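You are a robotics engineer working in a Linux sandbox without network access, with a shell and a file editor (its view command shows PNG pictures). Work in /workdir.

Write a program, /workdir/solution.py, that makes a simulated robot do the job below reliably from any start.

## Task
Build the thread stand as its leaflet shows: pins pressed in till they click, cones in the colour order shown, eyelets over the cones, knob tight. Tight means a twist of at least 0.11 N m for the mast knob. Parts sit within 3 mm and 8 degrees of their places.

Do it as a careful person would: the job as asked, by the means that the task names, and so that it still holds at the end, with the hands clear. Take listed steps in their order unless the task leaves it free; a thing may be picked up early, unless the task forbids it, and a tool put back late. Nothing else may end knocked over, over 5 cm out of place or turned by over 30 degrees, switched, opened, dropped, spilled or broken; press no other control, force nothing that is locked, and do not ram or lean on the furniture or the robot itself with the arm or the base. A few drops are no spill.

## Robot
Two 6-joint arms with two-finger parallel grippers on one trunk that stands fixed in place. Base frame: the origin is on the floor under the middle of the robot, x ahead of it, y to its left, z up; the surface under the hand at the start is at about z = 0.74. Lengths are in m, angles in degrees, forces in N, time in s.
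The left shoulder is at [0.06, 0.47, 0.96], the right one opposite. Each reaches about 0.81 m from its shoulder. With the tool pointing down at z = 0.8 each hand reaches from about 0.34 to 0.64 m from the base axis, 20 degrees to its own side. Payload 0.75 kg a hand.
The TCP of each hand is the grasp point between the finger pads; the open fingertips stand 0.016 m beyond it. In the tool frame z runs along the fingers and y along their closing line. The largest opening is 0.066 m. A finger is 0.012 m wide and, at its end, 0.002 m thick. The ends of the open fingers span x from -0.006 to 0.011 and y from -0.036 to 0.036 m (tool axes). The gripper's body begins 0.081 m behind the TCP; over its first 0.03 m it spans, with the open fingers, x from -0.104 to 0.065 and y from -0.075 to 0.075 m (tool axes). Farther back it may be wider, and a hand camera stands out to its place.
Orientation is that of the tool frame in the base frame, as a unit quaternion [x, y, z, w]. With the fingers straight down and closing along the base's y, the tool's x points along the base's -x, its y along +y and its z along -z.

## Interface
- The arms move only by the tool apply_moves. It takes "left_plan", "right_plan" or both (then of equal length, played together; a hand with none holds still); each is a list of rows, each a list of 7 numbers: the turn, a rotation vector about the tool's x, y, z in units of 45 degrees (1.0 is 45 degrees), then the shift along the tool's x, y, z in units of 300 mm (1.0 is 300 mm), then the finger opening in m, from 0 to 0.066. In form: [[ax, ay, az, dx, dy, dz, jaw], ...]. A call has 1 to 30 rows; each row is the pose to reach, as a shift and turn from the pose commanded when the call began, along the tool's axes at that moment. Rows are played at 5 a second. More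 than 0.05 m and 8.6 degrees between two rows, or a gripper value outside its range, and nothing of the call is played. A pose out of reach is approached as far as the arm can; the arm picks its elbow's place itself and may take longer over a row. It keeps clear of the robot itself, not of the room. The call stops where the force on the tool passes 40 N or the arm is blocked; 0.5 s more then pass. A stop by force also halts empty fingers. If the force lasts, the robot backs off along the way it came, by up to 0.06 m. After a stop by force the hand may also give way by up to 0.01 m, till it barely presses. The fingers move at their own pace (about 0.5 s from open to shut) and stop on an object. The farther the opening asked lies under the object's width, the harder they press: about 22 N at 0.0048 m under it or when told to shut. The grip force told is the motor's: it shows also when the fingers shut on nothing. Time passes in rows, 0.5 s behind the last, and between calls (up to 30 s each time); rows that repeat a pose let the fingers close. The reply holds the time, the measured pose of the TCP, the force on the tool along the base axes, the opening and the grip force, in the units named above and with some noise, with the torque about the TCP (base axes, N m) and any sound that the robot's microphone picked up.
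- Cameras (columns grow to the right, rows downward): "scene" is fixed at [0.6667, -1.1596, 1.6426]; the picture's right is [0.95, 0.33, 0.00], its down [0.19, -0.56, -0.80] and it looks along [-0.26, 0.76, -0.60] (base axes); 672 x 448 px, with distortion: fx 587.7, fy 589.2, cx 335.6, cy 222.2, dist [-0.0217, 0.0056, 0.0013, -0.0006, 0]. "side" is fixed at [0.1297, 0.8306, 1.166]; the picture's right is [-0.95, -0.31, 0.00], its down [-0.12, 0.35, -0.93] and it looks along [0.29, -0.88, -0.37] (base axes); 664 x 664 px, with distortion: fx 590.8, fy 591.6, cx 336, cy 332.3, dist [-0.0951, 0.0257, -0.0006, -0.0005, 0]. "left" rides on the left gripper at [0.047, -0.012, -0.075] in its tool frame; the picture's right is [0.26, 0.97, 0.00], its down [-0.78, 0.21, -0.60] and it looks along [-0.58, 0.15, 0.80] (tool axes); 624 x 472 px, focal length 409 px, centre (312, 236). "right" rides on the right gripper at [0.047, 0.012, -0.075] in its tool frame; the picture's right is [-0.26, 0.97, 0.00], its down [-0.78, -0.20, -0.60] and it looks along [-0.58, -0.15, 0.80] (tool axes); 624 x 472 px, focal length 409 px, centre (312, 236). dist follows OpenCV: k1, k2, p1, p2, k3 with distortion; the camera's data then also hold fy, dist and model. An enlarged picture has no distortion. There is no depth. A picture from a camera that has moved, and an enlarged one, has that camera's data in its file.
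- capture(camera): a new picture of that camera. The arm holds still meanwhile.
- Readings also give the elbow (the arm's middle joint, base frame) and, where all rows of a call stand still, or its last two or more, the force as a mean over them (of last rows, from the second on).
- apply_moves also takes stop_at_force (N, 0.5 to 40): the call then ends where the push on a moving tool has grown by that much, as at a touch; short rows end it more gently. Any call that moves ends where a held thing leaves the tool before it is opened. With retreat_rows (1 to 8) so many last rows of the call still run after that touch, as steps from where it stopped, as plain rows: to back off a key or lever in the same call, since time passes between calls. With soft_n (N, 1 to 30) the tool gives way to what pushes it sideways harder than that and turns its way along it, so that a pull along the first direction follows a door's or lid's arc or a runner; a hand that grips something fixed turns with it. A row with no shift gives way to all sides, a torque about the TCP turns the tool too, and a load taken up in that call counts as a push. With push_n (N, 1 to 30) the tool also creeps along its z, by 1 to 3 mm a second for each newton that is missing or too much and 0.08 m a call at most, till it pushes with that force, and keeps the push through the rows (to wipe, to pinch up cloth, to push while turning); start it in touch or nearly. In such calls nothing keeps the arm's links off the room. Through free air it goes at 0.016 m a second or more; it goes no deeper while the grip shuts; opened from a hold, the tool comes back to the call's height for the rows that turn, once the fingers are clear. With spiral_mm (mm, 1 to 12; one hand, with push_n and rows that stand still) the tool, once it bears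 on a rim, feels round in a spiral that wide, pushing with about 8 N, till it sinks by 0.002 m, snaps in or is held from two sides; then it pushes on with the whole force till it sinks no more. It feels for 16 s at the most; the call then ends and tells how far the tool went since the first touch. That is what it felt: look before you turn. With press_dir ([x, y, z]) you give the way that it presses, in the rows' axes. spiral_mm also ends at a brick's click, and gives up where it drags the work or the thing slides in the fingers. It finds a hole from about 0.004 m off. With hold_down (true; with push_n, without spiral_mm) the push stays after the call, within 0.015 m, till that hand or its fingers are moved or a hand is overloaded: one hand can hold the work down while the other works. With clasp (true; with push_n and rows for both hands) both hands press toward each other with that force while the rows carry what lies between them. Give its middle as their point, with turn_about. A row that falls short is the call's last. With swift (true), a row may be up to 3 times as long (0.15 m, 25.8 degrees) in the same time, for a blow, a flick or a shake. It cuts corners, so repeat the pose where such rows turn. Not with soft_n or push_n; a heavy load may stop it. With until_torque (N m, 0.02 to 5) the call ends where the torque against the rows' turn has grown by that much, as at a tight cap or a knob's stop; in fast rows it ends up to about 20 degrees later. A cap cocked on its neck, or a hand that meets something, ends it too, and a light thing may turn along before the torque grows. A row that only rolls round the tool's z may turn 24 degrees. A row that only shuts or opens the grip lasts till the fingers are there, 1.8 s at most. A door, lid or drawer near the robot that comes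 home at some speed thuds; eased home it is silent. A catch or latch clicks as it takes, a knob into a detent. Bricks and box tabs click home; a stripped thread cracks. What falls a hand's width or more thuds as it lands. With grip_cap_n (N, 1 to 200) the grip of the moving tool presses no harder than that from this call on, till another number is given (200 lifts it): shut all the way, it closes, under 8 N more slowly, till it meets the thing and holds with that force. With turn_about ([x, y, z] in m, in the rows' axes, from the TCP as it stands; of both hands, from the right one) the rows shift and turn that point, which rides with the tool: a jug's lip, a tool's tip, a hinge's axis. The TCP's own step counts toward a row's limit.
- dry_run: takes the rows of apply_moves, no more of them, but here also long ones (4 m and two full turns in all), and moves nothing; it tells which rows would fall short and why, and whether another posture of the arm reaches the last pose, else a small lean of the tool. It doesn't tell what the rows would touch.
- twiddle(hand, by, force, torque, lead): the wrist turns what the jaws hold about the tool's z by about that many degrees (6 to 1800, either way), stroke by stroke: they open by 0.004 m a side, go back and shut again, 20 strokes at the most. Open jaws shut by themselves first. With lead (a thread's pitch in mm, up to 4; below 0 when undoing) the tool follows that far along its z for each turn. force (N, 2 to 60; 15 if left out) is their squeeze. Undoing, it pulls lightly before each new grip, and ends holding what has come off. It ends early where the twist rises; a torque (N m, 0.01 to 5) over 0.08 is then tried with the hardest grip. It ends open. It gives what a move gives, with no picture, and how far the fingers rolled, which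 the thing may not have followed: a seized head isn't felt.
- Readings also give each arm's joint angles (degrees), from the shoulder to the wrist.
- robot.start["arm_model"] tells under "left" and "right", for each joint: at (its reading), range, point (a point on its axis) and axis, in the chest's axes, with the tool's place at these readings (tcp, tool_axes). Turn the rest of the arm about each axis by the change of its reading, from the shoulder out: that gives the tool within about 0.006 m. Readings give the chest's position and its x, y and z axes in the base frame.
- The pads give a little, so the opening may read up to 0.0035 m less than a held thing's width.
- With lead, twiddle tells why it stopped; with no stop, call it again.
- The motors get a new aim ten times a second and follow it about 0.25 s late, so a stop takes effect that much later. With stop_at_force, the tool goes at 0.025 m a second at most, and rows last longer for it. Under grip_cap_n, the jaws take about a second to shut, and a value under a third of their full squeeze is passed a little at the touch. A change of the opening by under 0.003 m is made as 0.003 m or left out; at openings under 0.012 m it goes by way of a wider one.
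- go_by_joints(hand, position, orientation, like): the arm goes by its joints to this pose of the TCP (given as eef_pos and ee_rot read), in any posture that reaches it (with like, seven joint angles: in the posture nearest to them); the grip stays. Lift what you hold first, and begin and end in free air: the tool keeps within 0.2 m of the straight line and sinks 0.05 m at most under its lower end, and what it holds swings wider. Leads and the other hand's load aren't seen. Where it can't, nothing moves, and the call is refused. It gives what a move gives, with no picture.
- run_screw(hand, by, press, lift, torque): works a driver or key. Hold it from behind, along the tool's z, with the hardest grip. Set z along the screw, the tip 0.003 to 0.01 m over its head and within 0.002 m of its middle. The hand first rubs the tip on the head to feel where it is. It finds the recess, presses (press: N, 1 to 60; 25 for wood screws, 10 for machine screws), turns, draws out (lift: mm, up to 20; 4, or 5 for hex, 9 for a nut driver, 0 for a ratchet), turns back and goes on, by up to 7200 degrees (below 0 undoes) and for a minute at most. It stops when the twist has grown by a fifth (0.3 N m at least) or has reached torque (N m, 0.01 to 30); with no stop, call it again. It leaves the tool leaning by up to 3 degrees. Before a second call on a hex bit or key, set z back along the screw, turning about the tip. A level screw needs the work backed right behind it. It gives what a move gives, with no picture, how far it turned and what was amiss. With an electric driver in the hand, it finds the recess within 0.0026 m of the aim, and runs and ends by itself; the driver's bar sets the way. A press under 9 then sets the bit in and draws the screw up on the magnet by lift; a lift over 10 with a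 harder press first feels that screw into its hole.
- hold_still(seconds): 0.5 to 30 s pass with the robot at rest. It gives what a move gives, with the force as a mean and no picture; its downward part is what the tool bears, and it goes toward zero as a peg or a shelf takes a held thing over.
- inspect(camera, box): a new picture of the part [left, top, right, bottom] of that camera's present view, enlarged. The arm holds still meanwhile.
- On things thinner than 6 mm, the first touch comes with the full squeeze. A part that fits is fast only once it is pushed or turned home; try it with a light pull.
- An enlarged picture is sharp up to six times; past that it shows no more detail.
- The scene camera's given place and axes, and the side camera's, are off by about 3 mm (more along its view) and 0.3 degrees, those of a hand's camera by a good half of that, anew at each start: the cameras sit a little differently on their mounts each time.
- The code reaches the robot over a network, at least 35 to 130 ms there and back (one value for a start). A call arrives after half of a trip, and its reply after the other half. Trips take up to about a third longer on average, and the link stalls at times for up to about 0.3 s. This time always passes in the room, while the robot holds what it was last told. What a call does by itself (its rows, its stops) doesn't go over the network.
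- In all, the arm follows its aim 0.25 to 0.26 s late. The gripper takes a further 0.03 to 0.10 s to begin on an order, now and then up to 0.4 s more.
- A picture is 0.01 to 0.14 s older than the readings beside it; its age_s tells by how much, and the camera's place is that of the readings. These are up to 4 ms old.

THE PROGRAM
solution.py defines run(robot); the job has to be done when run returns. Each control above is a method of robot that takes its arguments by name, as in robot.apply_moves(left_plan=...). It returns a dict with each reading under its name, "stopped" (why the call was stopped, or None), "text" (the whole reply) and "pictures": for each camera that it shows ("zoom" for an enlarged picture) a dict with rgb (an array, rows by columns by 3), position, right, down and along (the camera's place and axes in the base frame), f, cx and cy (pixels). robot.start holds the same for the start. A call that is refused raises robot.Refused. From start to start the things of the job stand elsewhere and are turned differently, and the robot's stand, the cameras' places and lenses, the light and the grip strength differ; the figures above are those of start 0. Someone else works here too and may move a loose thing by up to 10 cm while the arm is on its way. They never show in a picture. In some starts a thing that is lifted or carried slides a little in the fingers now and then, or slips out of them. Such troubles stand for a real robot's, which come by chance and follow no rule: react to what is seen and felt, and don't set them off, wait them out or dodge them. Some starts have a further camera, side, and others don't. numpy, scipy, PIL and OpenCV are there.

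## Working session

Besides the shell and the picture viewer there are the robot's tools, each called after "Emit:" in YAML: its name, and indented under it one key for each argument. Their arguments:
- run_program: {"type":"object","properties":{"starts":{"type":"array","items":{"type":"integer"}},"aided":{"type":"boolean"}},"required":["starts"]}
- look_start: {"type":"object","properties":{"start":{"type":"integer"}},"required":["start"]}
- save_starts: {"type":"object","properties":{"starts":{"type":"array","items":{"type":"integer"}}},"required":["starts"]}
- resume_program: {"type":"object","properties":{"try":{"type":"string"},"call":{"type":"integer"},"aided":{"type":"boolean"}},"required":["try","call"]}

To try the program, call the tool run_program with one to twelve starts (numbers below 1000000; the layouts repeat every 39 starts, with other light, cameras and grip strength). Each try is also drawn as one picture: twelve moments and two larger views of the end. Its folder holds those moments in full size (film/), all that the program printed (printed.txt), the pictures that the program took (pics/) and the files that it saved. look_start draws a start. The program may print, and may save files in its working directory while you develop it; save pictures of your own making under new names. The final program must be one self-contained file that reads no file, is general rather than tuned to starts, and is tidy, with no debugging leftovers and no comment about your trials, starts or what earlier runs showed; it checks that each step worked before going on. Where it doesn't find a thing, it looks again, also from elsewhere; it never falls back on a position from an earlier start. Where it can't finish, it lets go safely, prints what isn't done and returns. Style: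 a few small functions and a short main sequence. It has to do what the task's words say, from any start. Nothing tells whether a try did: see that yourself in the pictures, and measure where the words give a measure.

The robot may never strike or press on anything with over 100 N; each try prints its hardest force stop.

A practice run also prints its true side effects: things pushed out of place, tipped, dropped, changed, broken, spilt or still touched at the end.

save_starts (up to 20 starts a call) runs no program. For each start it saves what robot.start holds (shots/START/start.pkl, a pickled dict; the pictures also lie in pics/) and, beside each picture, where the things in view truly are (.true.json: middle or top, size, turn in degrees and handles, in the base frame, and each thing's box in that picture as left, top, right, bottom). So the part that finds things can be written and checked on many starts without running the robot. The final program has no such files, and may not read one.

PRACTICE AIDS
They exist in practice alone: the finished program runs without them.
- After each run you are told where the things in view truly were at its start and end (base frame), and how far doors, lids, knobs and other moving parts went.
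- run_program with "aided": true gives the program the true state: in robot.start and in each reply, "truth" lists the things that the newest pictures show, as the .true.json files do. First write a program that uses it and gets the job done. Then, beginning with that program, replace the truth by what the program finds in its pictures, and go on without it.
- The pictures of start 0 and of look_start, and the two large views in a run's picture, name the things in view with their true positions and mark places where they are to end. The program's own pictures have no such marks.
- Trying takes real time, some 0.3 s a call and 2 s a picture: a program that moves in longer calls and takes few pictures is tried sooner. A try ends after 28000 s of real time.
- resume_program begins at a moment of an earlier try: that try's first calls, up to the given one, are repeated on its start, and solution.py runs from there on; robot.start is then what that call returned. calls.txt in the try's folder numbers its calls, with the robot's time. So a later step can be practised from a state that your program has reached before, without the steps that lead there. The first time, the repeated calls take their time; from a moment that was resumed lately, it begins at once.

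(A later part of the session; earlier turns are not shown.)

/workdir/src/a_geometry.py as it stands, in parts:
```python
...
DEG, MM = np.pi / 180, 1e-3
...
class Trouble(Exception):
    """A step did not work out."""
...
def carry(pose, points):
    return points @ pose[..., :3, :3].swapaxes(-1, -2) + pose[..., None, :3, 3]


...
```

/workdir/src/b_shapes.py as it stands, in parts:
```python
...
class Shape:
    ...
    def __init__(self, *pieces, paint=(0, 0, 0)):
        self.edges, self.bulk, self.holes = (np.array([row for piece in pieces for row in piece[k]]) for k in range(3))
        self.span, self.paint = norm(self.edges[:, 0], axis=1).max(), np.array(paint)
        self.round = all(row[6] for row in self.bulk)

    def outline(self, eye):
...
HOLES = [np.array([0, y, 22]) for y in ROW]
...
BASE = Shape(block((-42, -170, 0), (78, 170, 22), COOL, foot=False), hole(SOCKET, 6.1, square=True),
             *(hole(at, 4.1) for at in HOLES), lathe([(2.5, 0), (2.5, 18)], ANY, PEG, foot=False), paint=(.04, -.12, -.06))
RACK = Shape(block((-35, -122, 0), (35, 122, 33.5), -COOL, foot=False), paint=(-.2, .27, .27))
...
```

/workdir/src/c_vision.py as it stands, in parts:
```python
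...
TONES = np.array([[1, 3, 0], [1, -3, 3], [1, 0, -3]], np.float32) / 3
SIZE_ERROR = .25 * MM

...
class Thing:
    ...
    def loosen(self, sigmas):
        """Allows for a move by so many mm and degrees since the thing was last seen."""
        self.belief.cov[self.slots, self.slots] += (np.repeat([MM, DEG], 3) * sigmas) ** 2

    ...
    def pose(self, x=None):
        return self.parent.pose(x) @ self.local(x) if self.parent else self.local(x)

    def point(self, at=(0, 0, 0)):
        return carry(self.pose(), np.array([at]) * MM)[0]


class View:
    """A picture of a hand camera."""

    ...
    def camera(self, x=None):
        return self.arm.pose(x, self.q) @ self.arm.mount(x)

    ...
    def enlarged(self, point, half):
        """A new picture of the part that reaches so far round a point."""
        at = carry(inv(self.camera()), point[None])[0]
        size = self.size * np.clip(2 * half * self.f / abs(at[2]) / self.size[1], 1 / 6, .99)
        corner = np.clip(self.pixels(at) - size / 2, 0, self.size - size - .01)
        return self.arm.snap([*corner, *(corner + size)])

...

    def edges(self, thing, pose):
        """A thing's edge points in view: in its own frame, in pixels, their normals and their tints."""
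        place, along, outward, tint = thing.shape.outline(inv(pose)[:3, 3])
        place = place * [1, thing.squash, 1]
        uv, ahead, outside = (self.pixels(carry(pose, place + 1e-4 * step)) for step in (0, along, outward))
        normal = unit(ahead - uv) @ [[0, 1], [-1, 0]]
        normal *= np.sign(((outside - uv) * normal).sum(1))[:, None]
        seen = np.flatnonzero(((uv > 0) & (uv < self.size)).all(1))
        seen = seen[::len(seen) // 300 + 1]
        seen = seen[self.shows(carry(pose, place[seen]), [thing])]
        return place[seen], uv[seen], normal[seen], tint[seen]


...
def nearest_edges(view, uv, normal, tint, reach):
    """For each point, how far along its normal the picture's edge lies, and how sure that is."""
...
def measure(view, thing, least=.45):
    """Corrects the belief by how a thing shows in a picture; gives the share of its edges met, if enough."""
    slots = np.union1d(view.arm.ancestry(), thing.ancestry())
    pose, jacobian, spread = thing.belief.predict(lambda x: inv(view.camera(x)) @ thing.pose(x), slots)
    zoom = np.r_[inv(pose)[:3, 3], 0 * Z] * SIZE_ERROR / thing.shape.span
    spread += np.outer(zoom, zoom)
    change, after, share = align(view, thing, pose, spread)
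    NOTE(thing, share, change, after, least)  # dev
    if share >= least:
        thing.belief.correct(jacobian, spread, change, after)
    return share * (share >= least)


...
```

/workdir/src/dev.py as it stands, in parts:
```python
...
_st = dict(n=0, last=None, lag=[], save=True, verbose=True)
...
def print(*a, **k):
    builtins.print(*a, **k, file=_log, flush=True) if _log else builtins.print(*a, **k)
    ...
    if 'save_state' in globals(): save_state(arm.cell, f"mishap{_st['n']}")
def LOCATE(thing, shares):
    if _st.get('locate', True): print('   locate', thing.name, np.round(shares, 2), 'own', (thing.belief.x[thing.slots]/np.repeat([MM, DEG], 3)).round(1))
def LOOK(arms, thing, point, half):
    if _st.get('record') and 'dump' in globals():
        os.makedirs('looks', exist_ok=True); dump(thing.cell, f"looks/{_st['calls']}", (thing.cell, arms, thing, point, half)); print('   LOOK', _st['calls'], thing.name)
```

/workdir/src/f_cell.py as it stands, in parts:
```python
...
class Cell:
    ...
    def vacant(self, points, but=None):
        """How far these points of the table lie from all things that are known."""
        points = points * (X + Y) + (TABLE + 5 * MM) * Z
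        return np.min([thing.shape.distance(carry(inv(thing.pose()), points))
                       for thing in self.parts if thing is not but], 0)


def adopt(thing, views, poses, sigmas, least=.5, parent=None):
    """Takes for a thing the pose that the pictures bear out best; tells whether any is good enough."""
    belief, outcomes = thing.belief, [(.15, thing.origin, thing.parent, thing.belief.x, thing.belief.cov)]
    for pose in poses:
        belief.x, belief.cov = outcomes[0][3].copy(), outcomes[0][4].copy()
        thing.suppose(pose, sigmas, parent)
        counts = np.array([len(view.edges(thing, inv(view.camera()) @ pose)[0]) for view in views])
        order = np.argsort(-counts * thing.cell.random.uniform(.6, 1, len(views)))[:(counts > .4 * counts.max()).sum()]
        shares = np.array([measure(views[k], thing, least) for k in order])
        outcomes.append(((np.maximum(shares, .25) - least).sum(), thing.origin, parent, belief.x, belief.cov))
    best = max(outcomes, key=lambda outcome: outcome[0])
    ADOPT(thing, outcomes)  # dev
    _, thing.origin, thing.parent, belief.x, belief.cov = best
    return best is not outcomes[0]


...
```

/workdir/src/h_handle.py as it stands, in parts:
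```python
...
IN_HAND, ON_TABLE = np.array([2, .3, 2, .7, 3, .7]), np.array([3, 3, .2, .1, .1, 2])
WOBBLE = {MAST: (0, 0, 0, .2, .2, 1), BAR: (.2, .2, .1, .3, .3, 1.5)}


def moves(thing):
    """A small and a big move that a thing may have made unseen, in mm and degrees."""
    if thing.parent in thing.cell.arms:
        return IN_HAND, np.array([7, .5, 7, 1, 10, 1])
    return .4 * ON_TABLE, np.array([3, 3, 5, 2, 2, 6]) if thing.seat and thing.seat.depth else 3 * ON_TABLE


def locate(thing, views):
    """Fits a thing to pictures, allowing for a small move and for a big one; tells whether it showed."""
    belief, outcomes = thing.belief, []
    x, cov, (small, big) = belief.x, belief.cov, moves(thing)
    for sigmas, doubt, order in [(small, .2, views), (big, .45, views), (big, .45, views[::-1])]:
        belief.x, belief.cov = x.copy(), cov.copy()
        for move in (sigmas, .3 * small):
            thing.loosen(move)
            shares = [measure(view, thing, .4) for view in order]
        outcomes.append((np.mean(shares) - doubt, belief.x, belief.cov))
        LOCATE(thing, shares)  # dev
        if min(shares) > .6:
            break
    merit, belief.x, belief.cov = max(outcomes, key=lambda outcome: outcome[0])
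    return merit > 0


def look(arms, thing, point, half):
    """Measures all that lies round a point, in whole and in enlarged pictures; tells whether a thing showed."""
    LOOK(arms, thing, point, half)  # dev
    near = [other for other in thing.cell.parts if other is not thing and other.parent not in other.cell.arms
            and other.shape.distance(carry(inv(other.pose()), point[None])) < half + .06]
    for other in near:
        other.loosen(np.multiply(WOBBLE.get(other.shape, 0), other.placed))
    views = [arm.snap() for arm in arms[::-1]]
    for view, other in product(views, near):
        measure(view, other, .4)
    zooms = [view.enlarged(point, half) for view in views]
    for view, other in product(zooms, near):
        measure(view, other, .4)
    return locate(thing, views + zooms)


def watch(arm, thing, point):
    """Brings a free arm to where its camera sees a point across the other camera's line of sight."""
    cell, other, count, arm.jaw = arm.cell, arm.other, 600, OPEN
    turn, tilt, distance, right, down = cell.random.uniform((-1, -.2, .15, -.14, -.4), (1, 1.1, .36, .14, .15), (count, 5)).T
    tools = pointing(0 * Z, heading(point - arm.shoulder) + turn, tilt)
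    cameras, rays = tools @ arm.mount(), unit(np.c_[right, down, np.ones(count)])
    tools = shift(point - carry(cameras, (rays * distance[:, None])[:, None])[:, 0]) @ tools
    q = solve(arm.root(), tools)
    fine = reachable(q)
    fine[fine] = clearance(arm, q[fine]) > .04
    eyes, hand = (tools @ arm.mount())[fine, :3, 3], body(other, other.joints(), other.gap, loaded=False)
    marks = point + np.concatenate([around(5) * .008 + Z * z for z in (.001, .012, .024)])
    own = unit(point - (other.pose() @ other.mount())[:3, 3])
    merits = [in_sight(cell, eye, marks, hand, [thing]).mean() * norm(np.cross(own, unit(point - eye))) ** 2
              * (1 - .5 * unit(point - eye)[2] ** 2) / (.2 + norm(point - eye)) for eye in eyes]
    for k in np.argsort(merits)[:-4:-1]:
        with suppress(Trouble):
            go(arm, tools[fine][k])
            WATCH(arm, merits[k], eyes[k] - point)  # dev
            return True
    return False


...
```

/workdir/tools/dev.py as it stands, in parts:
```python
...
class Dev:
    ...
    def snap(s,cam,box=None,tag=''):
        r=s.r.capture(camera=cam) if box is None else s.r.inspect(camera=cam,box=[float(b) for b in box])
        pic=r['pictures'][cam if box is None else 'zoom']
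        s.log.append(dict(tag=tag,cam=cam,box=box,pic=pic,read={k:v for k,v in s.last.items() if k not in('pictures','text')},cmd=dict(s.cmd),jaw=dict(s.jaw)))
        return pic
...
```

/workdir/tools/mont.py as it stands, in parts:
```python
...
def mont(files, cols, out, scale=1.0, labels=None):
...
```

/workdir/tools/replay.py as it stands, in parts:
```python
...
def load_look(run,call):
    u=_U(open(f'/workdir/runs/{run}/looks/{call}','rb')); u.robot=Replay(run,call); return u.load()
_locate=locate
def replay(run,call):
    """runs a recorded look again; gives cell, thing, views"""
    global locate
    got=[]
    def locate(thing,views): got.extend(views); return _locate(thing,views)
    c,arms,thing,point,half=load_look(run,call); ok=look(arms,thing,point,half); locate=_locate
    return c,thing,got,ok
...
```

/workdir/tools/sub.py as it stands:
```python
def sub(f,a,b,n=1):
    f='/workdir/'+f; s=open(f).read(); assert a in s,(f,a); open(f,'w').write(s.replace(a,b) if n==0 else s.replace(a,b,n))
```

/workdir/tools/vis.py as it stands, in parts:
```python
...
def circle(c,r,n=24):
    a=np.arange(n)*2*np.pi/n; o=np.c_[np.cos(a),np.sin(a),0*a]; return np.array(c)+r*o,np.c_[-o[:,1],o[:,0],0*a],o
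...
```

```bash
cd /workdir; cp -r src src_old6; cat tools/lib.py | head -30; cat exp/common.py; cat exp/full.py; cat build.py
```

```text
import glob,sys,pickle
for f in sorted(glob.glob('/workdir/src/?_*.py'))+['/workdir/src/dev.py']: exec(compile(open(f).read(),f,'exec'))
sys.path.insert(0,'/workdir/tools'); from mont import mont
import json
def load_pic(f):
    d=json.load(open(f[:-4]+'.json')); d['rgb']=cv2.imread(f)[...,::-1].copy(); return d
class Fake:
    def __init__(s,n): s.start=pickle.load(open(f'/workdir/shots/{n%39}/start.pkl','rb'))
_st['save']=False
class Counting:
    def __init__(s,robot,n=0): s._r=robot; _st['calls']=n
    def __getattr__(s,k):
        v=getattr(s._r,k)
        if not callable(v) or k=='Refused': return v
        def f(**kw): _st['calls']+=1; return v(**kw)
        return f
class _P(pickle.Pickler):
    def persistent_id(s,o):
        if isinstance(o,type) and o.__name__ in('Cell','Arm','Thing','Belief','View','Shape','Seat'): return ('class',o.__name__)
        if o is s.robot: return ('robot',)
        if isinstance(o,Shape):
            for k,v in list(globals().items())+list(CONES.items()):
                if v is o: return ('shape',k)
class _U(pickle.Unpickler):
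    def persistent_load(s,p): return s.robot if p[0]=='robot' else CONES[p[1]] if p[1] in CONES else globals()[p[1]]
def save_state(c,name):
    with open(name+'.state','wb') as f: p=_P(f); p.robot=c.robot; p.dump((c,_st.get('calls')))
    print('STATE',name,'call',_st.get('calls'))
def dump(c,name,what):
    with open(name,'wb') as f: p=_P(f); p.robot=c.robot; p.dump(what)
def load_state(robot,path,take=True):
    u=_U(open('/workdir/runs/'+path+'.state','rb')); u.robot=robot=Counting(robot); c,_st['calls']=u.load()
    for t in c.things: t.__dict__.setdefault('seat',None)
    if take:
        for a in c.arms: a.take(robot.start)
    return c
def gaze0(arm, P, dist, az, tilt, px=(0,-.3)):
    T = pointing(0*Z, az*DEG, tilt*DEG); C = T@arm.mount()
    return shift(np.array(P)-carry(C, unit(np.array([[*px,1.]]))*dist)[0])@T
def radial(arm,P): return heading(np.array(P)-arm.shoulder)/DEG
def zoom0(arm, P, half):
    Q = carry(inv(arm.pose()@arm.mount()), np.array([P]))[0]; u,v = Q[:2]/Q[2]*408.7+[312,236]; k=min(max(half*408.7/Q[2],40),235)
    u=np.clip(u,k*1.32,624-k*1.32); v=np.clip(v,k,472-k)
    return arm.snap([max(0,u-k*1.32),max(0,v-k),min(624,u+k*1.32),min(472,v+k)])
_run,_install,_survey,_Cell,_tighten,_steps=run,install,survey,Cell,tighten,steps
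def go_on(robot,state=None,last=None,**st):
    """Runs the real main; with a state, from after that state's step on."""
    global install,survey,Cell,tighten,read_colours,steps
    st={**dict(save=True,verbose=True,see=False,adopt=True,record=True),**st}
    class Done(Exception): pass
    def survey(c):
        _st.update(save=False,verbose=False,adopt=False); views=_survey(c); _st.update(st); return views
    def steps(c):
        if not state: c.step=0; save_state(c,'s0')
        for things,seat in _steps(c):
            on=[t for t in things if t.placed and t.parent is seat.parent and norm((t.local()-seat.local)[:3,3])<.01]
            if not on and not all(t.placed for t in things): yield things,seat
    def install(things,seat):
        c=things[0].cell; c.step+=1; print('STEP',c.step,things[0].name,f'cpu {time.process_time():.0f} wall {time.time()-t0:.0f}')
        try: _install(things,seat)
        except Trouble as t:
            print('Trying FAILED STEP',t)
            if things[0].name in('pin','mast','knob'): raise
            stand_clear(c)
        save_state(c,f's{c.step}')
        if c.step==last: raise Done
    def tighten(knob):
        print('STEP tighten',f'cpu {time.process_time():.0f} wall {time.time()-t0:.0f}'); _tighten(knob); print('STEP end',f'cpu {time.process_time():.0f} wall {time.time()-t0:.0f}')
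    t0=time.time(); _st['cams']=list(robot.start.get('pictures',{}))
    if state:
        c=load_state(robot,state); _st.update(st); Cell=lambda robot:c; survey=read_colours=lambda *a:None
    else: robot=Counting(robot)
    try: _run(robot)
    except Done: pass
def run(robot): go_on(robot)
import sys, glob
final = sys.argv[1] == 'final'
text = ''.join(open(f).read() for f in sorted(glob.glob('/workdir/src/?_*.py')))
if final:
    text = ''.join(l for l in text.splitlines(True) if not l.rstrip().endswith('# dev'))
else:
    text += '\n\n' + open('/workdir/src/dev.py').read()
    for f in sys.argv[1:]:
        if f != 'dev': text += '\n\n' + open(f).read()
open('/workdir/solution.py', 'w').write(text)
compile(text, 'solution.py', 'exec'); print(len(text.splitlines()), 'lines')
```

```bash
cd /workdir; cat > /tmp/e1.py <<'E'
exec(open('tools/sub.py').read())
sub('src/b_shapes.py',"""        self.round = all(row[6] for row in self.bulk)
""","""        self.girth, self.round = norm(self.edges[:, 0, :2], axis=1).max(), all(row[6] for row in self.bulk)
""")
sub('src/c_vision.py',"SIZE_ERROR / thing.shape.span","SIZE_ERROR / max(thing.shape.girth, .012)")
sub('src/c_vision.py',"SIZE_ERROR = .25 * MM","SIZE_ERROR = .2 * MM")
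sub('src/c_vision.py','''    def edges(self, thing, pose):
        """A thing's edge points in view: in its own frame, in pixels, their normals and their tints."""
''','''    def count(self, thing):
        return len(self.edges(thing, inv(self.camera()) @ thing.pose())[0])

    def edges(self, thing, pose):
        """A thing's edge points in view: in its own frame, in pixels, their normals and their tints."""
''')
sub('src/f_cell.py',"len(view.edges(thing, inv(view.camera()) @ pose)[0])","view.count(thing)")
s=open('src/h_handle.py').read()
a,b=s.index('def moves('),s.index('def watch(')
s=s[:a]+'''def moves(thing):
    """A small and a big move that a thing may have made unseen, in mm and degrees."""
    if thing.parent in thing.cell.arms:
        return IN_HAND, np.array([7, .5, 7, 1, 10, 1])
    if thing.shape in (BASE, RACK):
        return .5 * DRAGGED, 8 * DRAGGED
    return .4 * ON_TABLE, np.array([3, 3, 5, 2, 2, 6]) if thing.seat and thing.seat.depth else 3 * ON_TABLE


def locate(thing, views):
    """Fits a thing to pictures, allowing for a small move and for a big one; tells whether it showed."""
    belief, outcomes, (small, big) = thing.belief, [], moves(thing)
    x, cov, weights = belief.x, belief.cov, np.sqrt([view.count(thing) + 1e-9 for view in views])
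    for sigmas, doubt, order in [(small, .2, 1), (big, .4, 1), (big, .4, -1)]:
        belief.x, belief.cov = x.copy(), cov.copy()
        for move in (sigmas, .3 * small):
            thing.loosen(move)
            shares = [measure(view, thing, .4) for view in views[::order]]
        share = np.average(shares[::order], weights=weights)
        outcomes.append((share - doubt, belief.x, belief.cov))
        LOCATE(thing, shares[::order], share)  # dev
        if share > .72:
            break
    merit, belief.x, belief.cov = max(outcomes, key=lambda outcome: outcome[0])
    return merit > 0


def look(arms, thing, point, half):
    """Measures a thing and all that lies round a point, in whole and in enlarged pictures."""
    LOOK(arms, thing, point, half)  # dev
    cell, views = thing.cell, [arm.snap() for arm in arms[::-1]]
    views += [view.enlarged(point, half) for view in views]
    for other in cell.parts:
        if other is thing or other.parent in cell.arms or other.distance(point[None]) > half + .06:
            continue
        if other.shape not in (BASE, RACK):
            other.loosen(np.multiply(WOBBLE.get(other.shape, 0), other.placed))
            for view in views:
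                measure(view, other, .4)
        elif not locate(other, views) and sum(view.count(other) for view in views) > 200:
            raise Trouble(f'the {other.name} has moved')
    if not locate(thing, views):
        raise Trouble(f'the {thing.name} is not where it was thought to be')


'''+s[b:]
s=s.replace("WOBBLE = {","DRAGGED = np.array([1, 1, 0, 0, 0, .4])\nWOBBLE = {")
open('src/h_handle.py','w').write(s)
sub('src/c_vision.py','''        return carry(self.pose(), np.array([at]) * MM)[0]
''','''        return carry(self.pose(), np.array([at]) * MM)[0]

    def distance(self, points):
        return self.shape.distance(carry(inv(self.pose()), points))
''')
sub('src/f_cell.py','''        return np.min([thing.shape.distance(carry(inv(thing.pose()), points))
                       for thing in self.parts if thing is not but], 0)''','''        return np.min([thing.distance(points) for thing in self.parts if thing is not but], 0)''')
sub('src/dev.py',"def LOCATE(thing, shares):","def LOCATE(thing, shares, share):\n    _st.setdefault('located', []).append((thing.name, share))")
E
python /tmp/e1.py; cat > /tmp/t1.py <<'E'
exec(open('/workdir/tools/replay.py').read())
_st.update(verbose=False,locate=False)
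for run in sys.argv[1:]:
    out=''
    L=[(int(l.split()[1]),l.split()[2]) for l in open(f'/workdir/runs/{run}/log.txt') if l.startswith('   LOOK') and 'knob' not in l]
    for call,name in L[::max(1,len(L)//36)]:
        c,arms,thing,point,half=load_look(run,call); _st['located']=[]; b0=c.base.pose()
        try: look(arms,thing,point,half); t=''
        except Trouble as e: t='!'+str(e)[4:7]
        s=[int(10*x) for n,x in _st['located'] if n=='base']; d=norm(carry(c.base.pose()-b0,np.array(HOLES)*MM),axis=1).max()/MM
        if s or t: out+=f" {name[0]}{''.join(map(str,s))}{f'({d:.0f})' if d>1.5 else ''}{t}"
    print(run,out,flush=True)
E
(timeout 560 python /tmp/t1.py 043_start8 043_start36 043_start20 045_start5 > /tmp/o1 2>&1 &); timeout 560 python /tmp/t1.py 043_start38 043_start9 043_start16 043_start23; sleep 20; cat /tmp/o1
```

```text
043_start38  p666 p8 p8 p455 p47(9) p466(9) p567 p577(9) p57(9) p57(9) p58(9) p47(9) p27(9) p566(8) p354(11) p555(7) p7(8) p37(9) p38(9) p7(7) p666(3) p666(3) p666(2) p666 p7 p557 p77 f8 f7 f8 f7 f666 c777 c7 c7 b9 b665
043_start9  p000 p7 p7 p666 p666 p666 f666 f7 f8(2)!fel f8 f7 f7 f7 f8 f767 c7 c8 c7 c666 c7 c7 c7 c7 b675 b664 m677 m776 m666 m666 r555 c333 p333 p555 p7
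043_start16  b555 p8 p7 p666 p777 p666 p666 p557 p666 f7 f7 f777 f7 f7 f8 f7 f7 c7 c7 c7 c667 c7 c8 c666 c555 b555 b444 m9 m753 r7(2) r7 c8 c555 p8 p7 p533 p555
043_start23  b444 p8 p666 p7 p666 p67 p666 p666 p770 f333 f7 f7 f555 f666 f8(2) f7 c666 c666 c7 c7 c333 c666 b666
043_start8  p000 p7 p777 p655 p064(16) p07(16) p07(16) p07(16) p08(16) p08(16) p08(16) p08(16) p08(16) p08(16) p08(16) p08(16) p08(16) p08(16) p07(16) p08(16) p07(16) p07(16) p07(16) p07(16) p07(16) p07(16) p077(16) p076(16) p08(16) p08(15) p08(16) p08(16) p08(16) p08(16) p07(16) p07(16) p07(16) p07(16) p067(16) p077(16) p066(16) p066(16) p066(16)
043_start36  p000 p7 p77 p776 p8 f7 f000 f666 f8 f444 f445 f666 c555 c554 c445 c666 c7(2) c8 c777 c7 b333 b414 b414 m666 m666 r344 r444 c666 c211 p000 p000(3) p500 p344
043_start20  p000 p7 p7 p555 p7 f000 f7 f666 f7 f8 c7 c7 c666 c8 b444 m8 m9 m8 m8 m8 m565 m665 m666 m566 m655 r555 c405 p666!pin p222 p666
```

```bash
cd /workdir; cat > /tmp/t2.py <<'E'
exec(open('/workdir/tools/replay.py').read())
_st.update(verbose=False,locate=False)
ims=[]
def show(run,call):
    global locate
    got=[]
    def locate(thing,views): got[:]=views; return _locate(thing,views)
    c,arms,thing,point,half=load_look(run,call); _st['located']=[]
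    try: look(arms,thing,point,half)
    except Trouble as e: print(e)
    print(run,call,[(n,round(s,2)) for n,s in _st['located']],[v.count(c.base) for v in got])
    for v in got[:2]:
        im=v.rgb[...,::-1].copy(); pl,uv,nr,ti=v.edges(c.base,inv(v.camera())@c.base.pose())
        if len(uv)>3:
            m,s=nearest_edges(v,uv,nr,ti,3)
            for p,k in zip(uv,s*(abs(m)<2)): cv2.circle(im,(int(p[0]*16),int(p[1]*16)),16,(0,255,0) if k>.5 else (0,0,255),-1,cv2.LINE_AA,4)
        ims.append(im)
L=[int(l.split()[1]) for l in open('/workdir/runs/043_start36/log.txt') if l.startswith('   LOOK') and 'cone' in l and 'holder' not in l]
print(L); show('043_start36',L[8])
L=[int(l.split()[1]) for l in open('/workdir/runs/043_start38/log.txt') if l.startswith('   LOOK') and 'pin' in l]
show('043_start38',L[9]); show('043_start38',L[42])
mont(ims,3,'/tmp/m.png',.8)
E
python /tmp/t2.py
```

```text
[567, 575, 581, 593, 600, 609, 618, 631, 638, 647, 654, 666, 673, 683, 690, 702]
043_start36 638 [('pink cone', np.float64(0.86))] [134, 129]
043_start38 112 [('base', np.float64(0.44)), ('base', np.float64(0.59)), ('base', np.float64(0.59)), ('pin', np.float64(0.86))] [229, 48, 56, 9]
043_start38 374 [('base', np.float64(0.37)), ('base', np.float64(0.58)), ('base', np.float64(0.4)), ('pin', np.float64(0.79))] [211, 12, 40, 18]
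```

View /tmp/m.png

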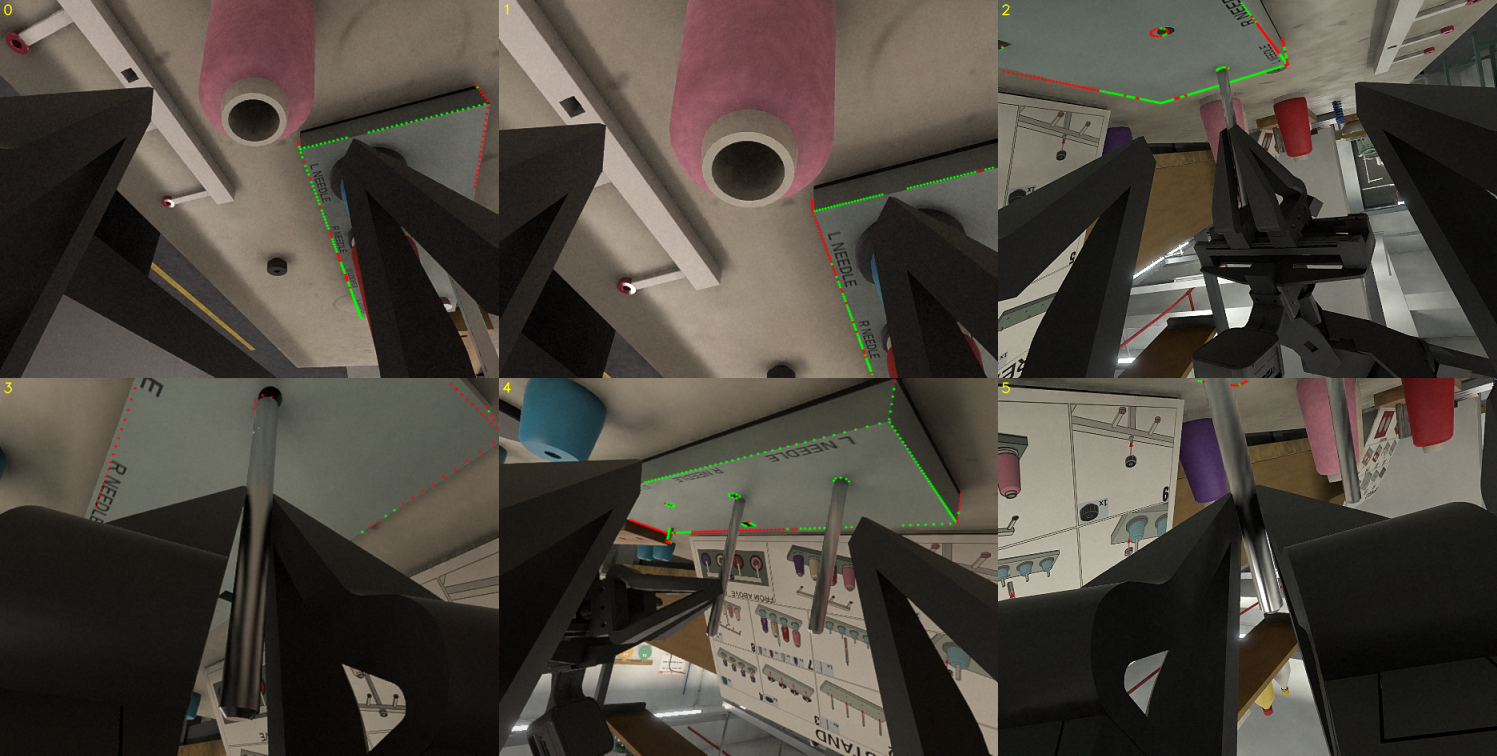

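```bash
cd /workdir; grep -n -E "PLAN|LOOK|base share|press|STOPPED|Trying" runs/043_start38/log.txt | sed -n 14,62p | cut -c1-140
```

```text
49:   fit 443 r base share 0.91 n 31 w 0.8 d [ 0.  -0.1 -0. ] [ 0.  0. -0.] sd [0.19 0.14 0.15 0.04 0.05 0.04] 
60:   LOOK 64 pin
61:   fit 452 l base share 0.74 n 173 w 0.7 d [ 0.1 -0.1 -0. ] [-0. -0. -0.] sd [0.09 0.21 0.1  0.03 0.05 0.04] 
62:   fit 453 r base share 0.92 n 148 w 1.4 d [-0.2 -0.1  0.1] [ 0. -0.  0.] sd [0.12 0.18 0.12 0.03 0.05 0.04] 
63:   fit 454 l base share 0.91 n 58 w 0.6 d [ 0.   0.1 -0. ] [-0. -0. -0.] sd [0.11 0.26 0.11 0.02 0.05 0.04] 
64:   fit 455 r base share 0.89 n 32 w 1.1 d [ 0.  -0.2 -0. ] [ 0.  0. -0.] sd [0.17 0.14 0.15 0.03 0.05 0.04] 
78:   LOOK 71 pin
79:   fit 464 l base share 0.75 n 171 w 0.9 d [ 0.1 -0.1 -0.1] [-0. -0. -0.] sd [0.09 0.2  0.1  0.03 0.04 0.03] 
80:   fit 465 r base share 0.66 n 125 w 1.1 d [-0.2 -0.1 -0.3] [-0.  0.  0.] sd [0.11 0.19 0.1  0.03 0.05 0.04] 
81:   fit 466 l base share 0.96 n 28 w 1.0 d [ 0.   0.  -0.1] [-0. -0.  0.] sd [0.11 0.25 0.11 0.03 0.04 0.03] 
82:   fit 467 r base share 0.67 n 21 w 0.2 d [-0. -0.  0.] [ 0. -0. -0.] sd [0.14 0.14 0.12 0.03 0.05 0.04] 
96:   LOOK 80 pin
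97:   fit 476 l base share 0.74 n 172 w 0.5 d [ 0.2 -0.2 -0.1] [-0.  0. -0.] sd [0.1  0.24 0.1  0.03 0.04 0.06] 
98:   fit 477 r base share 0.79 n 105 w 0.7 d [0.1 0.1 0.4] [ 0. -0. -0.] sd [0.15 0.28 0.15 0.03 0.05 0.05] 
99:   fit 478 l base share 0.28 n 23 w 0.1 d [-0. -0. -0.] [ 0.  0. -0.] sd [0.17 0.31 0.15 0.03 0.04 0.05] FAIL
100:   fit 479 r base share 0.94 n 37 w 0.4 d [ 0.  -0.1  0. ] [ 0.  0. -0.] sd [0.21 0.17 0.18 0.04 0.05 0.05] 
111:PLAN pin at [548.  35. 749.] left cost 0.7 tilt 28 off 0 goal [  0. 129.   4.]
112:   LOOK 87 pin
113:   fit 488 l base share 0.86 n 147 w 1.2 d [-0.  -0.6  0.4] [-0.1 -0.   0. ] sd [0.12 0.09 0.12 0.04 0.05 0.04] 
114:   fit 489 l base share 0.75 n 35 w 0.7 d [-0.  -0.  -0.1] [-0. -0. -0.] sd [0.17 0.08 0.17 0.04 0.05 0.04] 
124:   LOOK 95 pin
125:   fit 494 r base share 0.56 n 239 w 3.5 d [-1.9  1.5  0.2] [0.1 0.1 0.2] sd [0.19 0.35 0.17 0.05 0.06 0.07] 
126:   fit 495 l base share 0.15 n 51 w 2.0 d [-1.  -0.  -1.1] [ 0.   0.1 -0. ] sd [0.22 0.45 0.26 0.05 0.05 0.07] FAIL
127:   fit 496 r base share 0.86 n 68 w 2.9 d [-0.6  0.3  0.1] [0.  0.1 0. ] sd [0.19 0.32 0.16 0.04 0.06 0.06] 
140:   LOOK 100 pin
141:   fit 505 r base share 0.53 n 241 w 0.9 d [-0.1  0.1 -0.1] [ 0.  0. -0.] sd [0.17 0.3  0.16 0.04 0.05 0.06] 
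142:   fit 506 l base share 0.22 n 57 w 1.4 d [0.1 0.5 0.4] [ 0. -0.  0.] sd [0.26 0.12 0.27 0.05 0.05 0.07] FAIL
143:   fit 507 r base share 0.89 n 68 w 2.1 d [-0.3  0.   0. ] [-0.   0.1 -0. ] sd [0.18 0.3  0.15 0.04 0.05 0.06] 
163:   LOOK 112 pin
164:   fit 516 r base share 0.51 n 228 w 1.4 d [ 0.   0.1 -0.2] [ 0.  0. -0.] sd [0.16 0.28 0.15 0.04 0.05 0.06] 
165:   fit 517 l base share 0.27 n 45 w 3.3 d [0.7 1.5 0.2] [ 0.  -0.   0.1] sd [0.22 0.11 0.25 0.05 0.05 0.07] FAIL
166:   fit 518 r base share 0.79 n 55 w 1.9 d [-0.1  0.  -0.2] [-0.   0.1 -0. ] sd [0.18 0.29 0.15 0.04 0.04 0.05] 
178:   LOOK 117 pin
179:   fit 527 r base share 0.57 n 235 w 0.8 d [ 0.   0.1 -0.1] [ 0.  0. -0.] sd [0.15 0.27 0.15 0.04 0.04 0.05] 
180:   fit 528 l base share 0.18 n 50 w 2.8 d [ 0.5  1.3 -0.1] [0.  0.  0.1] sd [0.23 0.12 0.29 0.05 0.05 0.07] FAIL
181:   fit 529 r base share 0.90 n 61 w 1.6 d [-0.2 -0.   0.1] [-0.  0. -0.] sd [0.16 0.27 0.14 0.04 0.04 0.05] 
200:   LOOK 128 pin
201:   fit 538 r base share 0.58 n 230 w 0.8 d [ 0.1  0.1 -0.1] [ 0.  0. -0.] sd [0.16 0.26 0.14 0.03 0.04 0.05] 
202:   fit 539 l base share 0.25 n 42 w 3.1 d [0.6 1.3 0.4] [ 0.  -0.   0.1] sd [0.26 0.11 0.26 0.05 0.05 0.07] FAIL
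203:   fit 540 r base share 0.82 n 55 w 1.3 d [-0.1  0.  -0.1] [-0.  0. -0.] sd [0.16 0.27 0.13 0.03 0.04 0.05] 
204:   fit 541 l base share 0.09 n 13 w 1.6 d [0.4 0.5 0.1] [ 0. -0.  0.] sd [0.2  0.26 0.36 0.05 0.05 0.08] FAIL
215:   LOOK 133 pin
216:   fit 550 r base share 0.65 n 237 w 0.7 d [ 0.   0.1 -0. ] [ 0.  0. -0.] sd [0.14 0.25 0.14 0.03 0.03 0.05] 
217:   fit 551 l base share 0.28 n 50 w 1.7 d [0.4 0.6 0.4] [ 0. -0.  0.] sd [0.24 0.12 0.25 0.05 0.05 0.07] FAIL
218:   fit 552 r base share 0.87 n 62 w 1.3 d [-0.2 -0.   0.1] [-0.  0. -0.] sd [0.15 0.26 0.13 0.03 0.03 0.05] 
235:   LOOK 142 pin
236:   fit 561 r base share 0.66 n 234 w 0.9 d [ 0.1  0.1 -0.1] [ 0.  0. -0.] sd [0.14 0.24 0.13 0.03 0.03 0.05] 
237:   fit 562 l base share 0.16 n 41 w 2.6 d [0.5 1.  0.4] [ 0.  -0.   0.1] sd [0.26 0.12 0.26 0.05 0.05 0.07] FAIL
238:   fit 563 r base share 0.75 n 58 w 0.8 d [-0.1 -0.  -0. ] [-0.  0. -0.] sd [0.15 0.25 0.13 0.03 0.03 0.05] 
```

```bash
cd /workdir; sed -i '/^L=/,$d' /tmp/t2.py; cat /tmp/t2.py > /tmp/t3.py; cat >> /tmp/t3.py <<'E'
_st.update(verbose=True)
show('043_start38',95)
mont(ims,2,'/tmp/m.png',1)
E
python /tmp/t3.py | grep -v "pin" | cut -c1-140
```

```text
   fit 1 r base share 0.58 n 240 w 3.3 d [-2.1  1.7  0.2] [0.1 0.1 0.1] sd [0.26 0.52 0.18 0.05 0.06 0.13] 
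   fit 2 l base share 0.14 n 51 w 3.4 d [-0.4  1.8 -1.5] [ 0.1  0.1 -0. ] sd [0.37 0.42 0.31 0.05 0.06 0.15] FAIL
   fit 3 r base share 0.82 n 69 w 2.8 d [-0.5  0.5  0. ] [ 0.   0.1 -0. ] sd [0.27 0.48 0.18 0.04 0.06 0.12] 
   fit base not in view
   fit 4 r base share 0.60 n 242 w 1.3 d [-0.   0.3 -0.1] [ 0.   0.1 -0.1] sd [0.22 0.44 0.17 0.04 0.05 0.1 ] 
   fit 5 l base share 0.21 n 51 w 2.1 d [-0.9  0.5 -1.2] [ 0.1  0.1 -0. ] sd [0.32 0.42 0.3  0.05 0.06 0.14] FAIL
   fit 6 r base share 0.84 n 69 w 2.0 d [-0.3  0.2 -0. ] [-0.   0.1 -0. ] sd [0.24 0.43 0.17 0.04 0.05 0.1 ] 
   fit base not in view
   fit 7 r base share 0.90 n 245 w 1.6 d [-6.5  3.9 -0.1] [ 0.1  0.1 -1.7] sd [0.23 0.34 0.14 0.04 0.05 0.11] 
   fit 8 l base share 0.72 n 52 w 1.0 d [-0.   0.3 -0.3] [ 0.   0.  -0.1] sd [0.07 0.24 0.17 0.04 0.06 0.07] 
   fit 9 r base share 0.90 n 68 w 0.5 d [-0.1 -0.1 -0. ] [ 0.  0. -0.] sd [0.22 0.34 0.14 0.04 0.05 0.08] 
   fit base not in view
   fit 10 r base share 0.91 n 245 w 0.6 d [ 0. -0. -0.] [0. 0. 0.] sd [0.16 0.26 0.12 0.03 0.04 0.07] 
   fit 11 l base share 0.73 n 52 w 0.3 d [-0.   0.1 -0. ] [ 0.  0. -0.] sd [0.06 0.21 0.16 0.04 0.05 0.06] 
   fit 12 r base share 0.89 n 68 w 0.4 d [-0. -0. -0.] [0. 0. 0.] sd [0.19 0.29 0.13 0.03 0.04 0.07] 
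   fit base not in view
```

View /tmp/m.png

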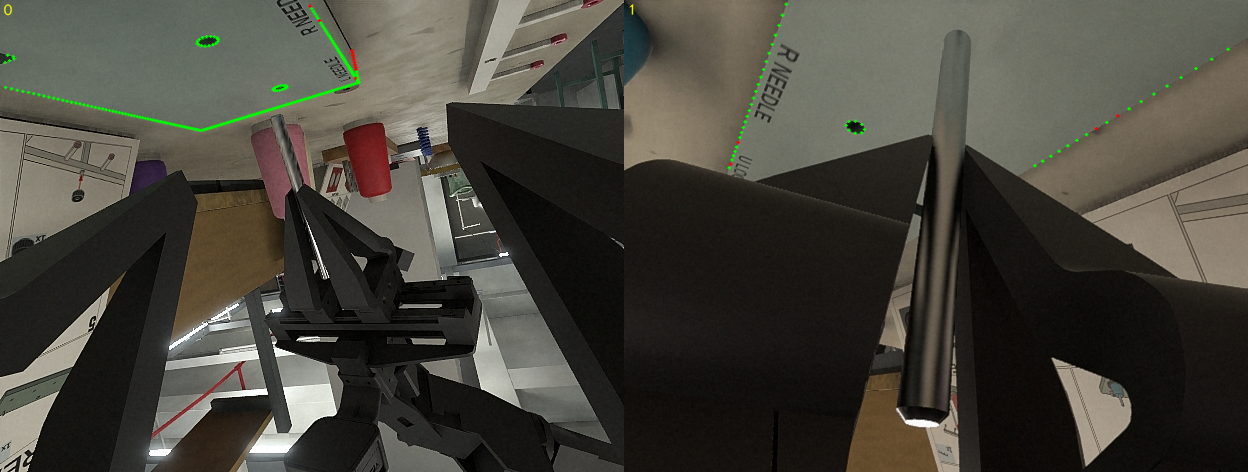

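```bash
cd /workdir; grep -E "PLAN|gripped|STOPPED|Trying|MISHAP|lower.*gap 0.02" runs/043_start5/log.txt | cut -c1-210 | tail -12; echo;  grep -E "PLAN|gripped|STOPPED|Trying|MISHAP|lower.*gap 0.02" runs/043_start1/log.txt | cut -c1-210 | head -24; cat runs/04[0-3]_start*/log.txt | grep -E "^PLAN (pin|mast)" | grep -o "tilt [0-9]*" | sort | uniq -c
```

```text
91.2 r lower -1.4 p [ 583.4 -237.1  799. ] err [-0.8  0.9 -1.4] [0.3 0.2 0.1] F [ 1.5  0.8 -1.9] M [-0.02, -0.02, 0.03] gap 0.0245 0.1  
92.2 r gripped p [ 583.1 -237.4  799. ]  F [ 1.36  1.06 -0.8 ] M [0.1, 0.0, 0.0] gap 0.0068 20.6  
PLAN pin at [ 586. -289.  744.] right cost 0.7 tilt 28 off 0 goal [ 0. 43.  4.]
143.8 r lower 2.2 p [ 585.7 -289.   802. ] err [0.1 0.2 2.2] [-0.   0.2  0. ] F [-5.9 -3.4  2.2] M [-0.03, 0.1, -0.02] gap 0.0238 0.1  
144.6 r lower 1.1 p [ 586.2 -289.6  800.9] err [ 0.6 -0.4  1.1] [-0.1 -0.1 -0.1] F [-0.2  0.3  1.8] M [0.06, -0.02, 0.04] gap 0.0238 0.0  
145.6 r gripped p [ 586.2 -289.5  800.5]  F [0.92 0.24 2.86] M [-0.06, 0.11, -0.04] gap 0.0068 20.7  
PLAN pin at [ 587. -340.  744.] right cost 0.5 tilt 28 off 0 goal [  0. -43.   4.]
197.1 r lower -0.3 p [ 584.7 -339.1  799.7] err [ 0.5  0.3 -0.3] [-0.1  0.6  0.2] F [-5.8 -2.9  1.8] M [-0.02, 0.07, 0.01] gap 0.0238 0.0  
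198.1 r gripped p [ 586.1 -338.6  800.3]  F [-3.98 -2.08  1.53] M [-0.11, 0.16, 0.0] gap 0.0068 21.6  
203.3 r STOPPED p [ 593.  -212.8  909.3]  F [ 0.2 -0.4 -1.6] M [0.05, -0.05, 0.05] gap 0.0 17.1 stopped in row 15 (right hand): the arm was blocked (hand on something outside); the commanded pose is now the mea
Trying again: the right arm was stopped on its way.
203.3 r MISHAP pin p [ 593.  -212.8  909.3]  F [ 0.2 -0.4 -1.6] M [0.05, -0.05, 0.05] gap 0.0 17.1 stopped in row 15 (right hand): the arm was blocked (hand on something outside); the commanded pose is now the 

PLAN pin at [ 558. -169.  744.] right cost 3.9 tilt 28 off 0 relay [  0. -43.   9.]
87.5 r lower -0.3 p [ 556.9 -168.4  800.7] err [-0.7  0.5 -0.3] [0.1 0.2 0.5] F [1.  1.2 1.6] M [-0.06, 0.06, 0.01] gap 0.0244 0.0  
88.8 r gripped p [ 557.4 -169.1  800.6]  F [0.43 1.06 2.96] M [-0.07, 0.12, 0.04] gap 0.0067 32.7  
PLAN pin at [492.   0. 749.] left cost 0.6 tilt 28 off 0 goal [  0. 129.   4.]
134.9 l lower 3.5 p [493.9   1.3 809.6] err [ 0.3 -1.   3.5] [-0.3  0.1  0.2] F [-4.8  4.9  2.2] M [0.06, 0.06, 0.03] gap 0.0244 0.1  
135.7 l lower 0.8 p [493.7   2.  806.9] err [ 0.1 -0.3  0.8] [-0.2 -0.1  0.2] F [ 1.5 -0.4  3.2] M [0.04, 0.07, -0.03] gap 0.0244 0.1  
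136.7 l gripped p [492.9   1.5 806.5]  F [ 0.85 -0.82  2.88] M [0.1, 0.11, -0.05] gap 0.0063 32.9  
PLAN pin at [ 563. -218.  744.] right cost 1.3 tilt 46 off 0 goal [ 0. 43.  4.]
203.7 r lower 2.1 p [ 561.3 -215.8  802.9] err [0.7 1.1 2.1] [ 0.5 -0.4  0. ] F [-1.1 -1.   1.8] M [-0.03, 0.08, -0.05] gap 0.0241 0.1  
204.4 r lower 0.9 p [ 560.8 -216.3  801.6] err [0.2 0.6 0.9] [ 0.3 -0.3  0. ] F [-1.4  0.3  1.1] M [0.02, -0.01, 0.02] gap 0.0241 0.0  
205.4 r gripped p [ 560.7 -216.4  801.6]  F [-3.84 -2.75  2.25] M [0.13, -0.03, 0.01] gap 0.0063 33.5  
Trying again: the pin is not where it should be.
221.6 r MISHAP pin p [486.6  87.6 824.4]  F [-3.9 -6.1  2.4] M [-0.06, -0.01, -0.01] gap 0.0067 33.0  
PLAN pin at [486.  87. 884.] right cost 1.2  goal [ 0. 43.  4.]
Trying again: the pin did not click.
625.4 r MISHAP pin p [496.2  56.  792.8]  F [ 4.   6.5 -4.7] M [0.05, 0.12, 0.05] gap 0.0067 32.6  
Trying FAILED STEP no way to bring the pin to its place
      4 tilt 12
      2 tilt 24
     28 tilt 28
      9 tilt 37
      9 tilt 46
      2 tilt 55
      5 tilt 62
      4 tilt 70
```

```bash
cd /workdir; grep -H -E "Trying again" runs/0{2,3,4}*_start*/log.txt 2>/dev/null | sed 's/runs\///; s/\/log.txt:Trying again://' | grep -v 045_ | awk '{r=$1; $1=""; c[$0]=c[$0]" "r} END{for(k in c) print k":"c[k]}' | sed 's/_start/./g' | cut -c1-330 | sort; grep -h -A2 "MISHAP" runs/04[0-4]_start*/log.txt | grep -E "left the tool" -A2 | grep -E "truth|believed" | cut -c1-330 | head -30
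```

```text
 no free way for the left arm.: 043.16 043.36
 no free way for the right arm.: 042.0
 the cone holder is not where it should be.: 043.11
 the cone holder slipped out.: 043.11 043.20 043.38 043.38 044.20
 the felt pad does not go in.: 037.0 038.0 038.0 038.0 038.0
 the felt pad is not where it should be.: 037.2 037.2 037.2 037.2 037.2 037.2 037.2 037.23 037.23 037.23 037.23 037.3 037.3 037.34 037.34
 the felt pad is not where it was.: 037.3 037.3 037.3 037.3 037.3 037.3 037.34 037.34 037.34 037.34 037.34 037.34 043.9
 the felt pad slipped out.: 037.2 037.23 037.28 043.11
 the felt pad was missed.: 043.11
 the fingers do not get round the felt pad.: 037.7 037.7 037.7 037.7 037.7 037.7 037.7
 the fingers do not get round the mast.: 043.23 043.28 043.38
 the mast does not go in.: 043.20
 the pin did not click.: 043.1 043.8
 the pin does not go in.: 043.38 043.38 043.8 043.8 043.8 043.8 043.8 043.8 043.8
 the pin is not home.: 037.28
 the pin is not where it should be.: 037.19 043.1
 the pink cone is not where it was.: 043.20
 the right arm was stopped on its way.: 043.5
   believed [322.  28. 876.] text: time_s: 505.6 left_eef_pos: [0.2746, 0.4736, 1.0707] left_ee_rot: [-0.004, 0.991, 0.014, -0.135] left_contact_force: [0.9, 1.2, 1.2] left_moment: [0.02, 0.07, -0.03] left_finger_gap: 0.066 left_finger_force: 0.1 left_joint angles: [0.4, -17.2, 0.0, 107.4, -1.5, 105.4, 0.6] left_elbow: [0.0278, 
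   truth [('felt pad', [0.493, -0.008, 0.766], [0.058, 0.055, 0.008], -60.0), ('felt pad', [0.768, -0.333, 0.744], [0.058, 0.055, 0.008], 112.0), ('felt pad', [0.362, 0.007, 0.761], [0.058, 0.055, 0.008], -23.0), ('felt pad', [0.492, 0.078, 0.766], [0.058, 0.055, 0.008], 35.0)]
   believed [ 501. -189.  785.] text: time_s: 902.7 left_eef_pos: [0.2753, 0.4738, 1.0693] left_ee_rot: [-0.002, 0.991, 0.011, -0.136] left_contact_force: [1.2, -0.7, -0.1] left_moment: [-0.02, -0.01, -0.04] left_finger_gap: 0.0656 left_finger_force: 0.0 left_joint angles: [0.0, -17.0, 0.0, 107.5, -1.2, 105.2, 0.1] left_elbow: [
   truth [('cone holder', [0.504, -0.197, 0.759], [0.042, 0.04, 0.037], 123.0), ('cone holder', [0.331, -0.402, 0.759], [0.042, 0.04, 0.037], 157.0), ('cone holder', [0.492, -0.009, 0.789], [0.042, 0.04, 0.037], -122.0), ('cone holder', [0.492, 0.077, 0.789], [0.042, 0.04, 0.037], 106.0)]
   believed [ 308. -459.  782.] text: time_s: 676.1 left_eef_pos: [0.2883, 0.4689, 1.0703] left_ee_rot: [-0.026, 0.994, -0.009, -0.107] left_contact_force: [-2.0, 0.5, -1.0] left_moment: [0.01, -0.06, 0.01] left_finger_gap: 0.0658 left_finger_force: 0.1 left_joint angles: [-0.7, -16.7, 0.0, 106.5, 1.2, 102.5, 2.3] left_elbow: [0
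   truth [('cone holder', [0.767, -0.268, 0.759], [0.042, 0.04, 0.037], 111.0), ('cone holder', [0.492, 0.028, 0.789], [0.042, 0.04, 0.037], -180.0), ('cone holder', [0.317, -0.457, 0.759], [0.042, 0.04, 0.037], -22.0), ('cone holder', [0.491, -0.058, 0.789], [0.042, 0.04, 0.037], 170.0)]
   believed [ 555. -125.  822.] text: time_s: 1186.4 left_eef_pos: [0.265, 0.4751, 1.075] left_ee_rot: [-0.034, 0.986, 0.024, -0.164] left_contact_force: [0.3, 0.4, 0.5] left_moment: [-0.02, 0.08, -0.01] left_finger_gap: 0.0445 left_finger_force: 0.0 left_joint angles: [0.4, -16.9, 0.0, 107.0, -2.0, 108.8, 4.0] left_elbow: [0.02
   truth [('cone holder', [0.605, -0.168, 0.793], [0.042, 0.04, 0.037], 4.0), ('cone holder', [0.727, -0.366, 0.759], [0.042, 0.04, 0.037], 116.0), ('cone holder', [0.534, 0.046, 0.789], [0.042, 0.04, 0.037], -167.0), ('cone holder', [0.537, 0.132, 0.789], [0.042, 0.04, 0.037], -134.0)]
   believed [ 736. -374.  790.] text: time_s: 1382.3 left_eef_pos: [0.2713, 0.4761, 1.0743] left_ee_rot: [-0.037, 0.987, 0.023, -0.157] left_contact_force: [0.2, 0.6, 1.0] left_moment: [0.02, 0.07, -0.07] left_finger_gap: 0.0544 left_finger_force: 0.0 left_joint angles: [0.1, -16.2, 0.0, 106.3, -1.9, 108.1, 4.0] left_elbow: [0.0
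   truth [('cone holder', [0.605, -0.168, 0.793], [0.042, 0.04, 0.037], 4.0), ('cone holder', [0.783, -0.385, 0.759], [0.042, 0.04, 0.037], 100.0), ('cone holder', [0.534, 0.046, 0.789], [0.042, 0.04, 0.037], -167.0), ('cone holder', [0.537, 0.132, 0.789], [0.042, 0.04, 0.037], -134.0)]
   believed [488. 116. 863.] text: time_s: 682.9 left_eef_pos: [0.2883, 0.4691, 1.0707] left_ee_rot: [-0.026, 0.994, -0.009, -0.106] left_contact_force: [-2.0, 0.2, -1.7] left_moment: [0.04, -0.08, 0.01] left_finger_gap: 0.0658 left_finger_force: 0.0 left_joint angles: [-0.8, -16.7, 0.0, 106.5, 1.2, 102.5, 2.3] left_elbow: [0.03
   truth [('cone holder', [0.767, -0.268, 0.759], [0.042, 0.04, 0.037], 111.0), ('cone holder', [0.492, 0.027, 0.789], [0.042, 0.04, 0.037], 179.0), ('cone holder', [0.391, 0.057, 0.759], [0.042, 0.04, 0.037], -23.0), ('cone holder', [0.491, -0.058, 0.789], [0.042, 0.04, 0.037], 170.0)]
```

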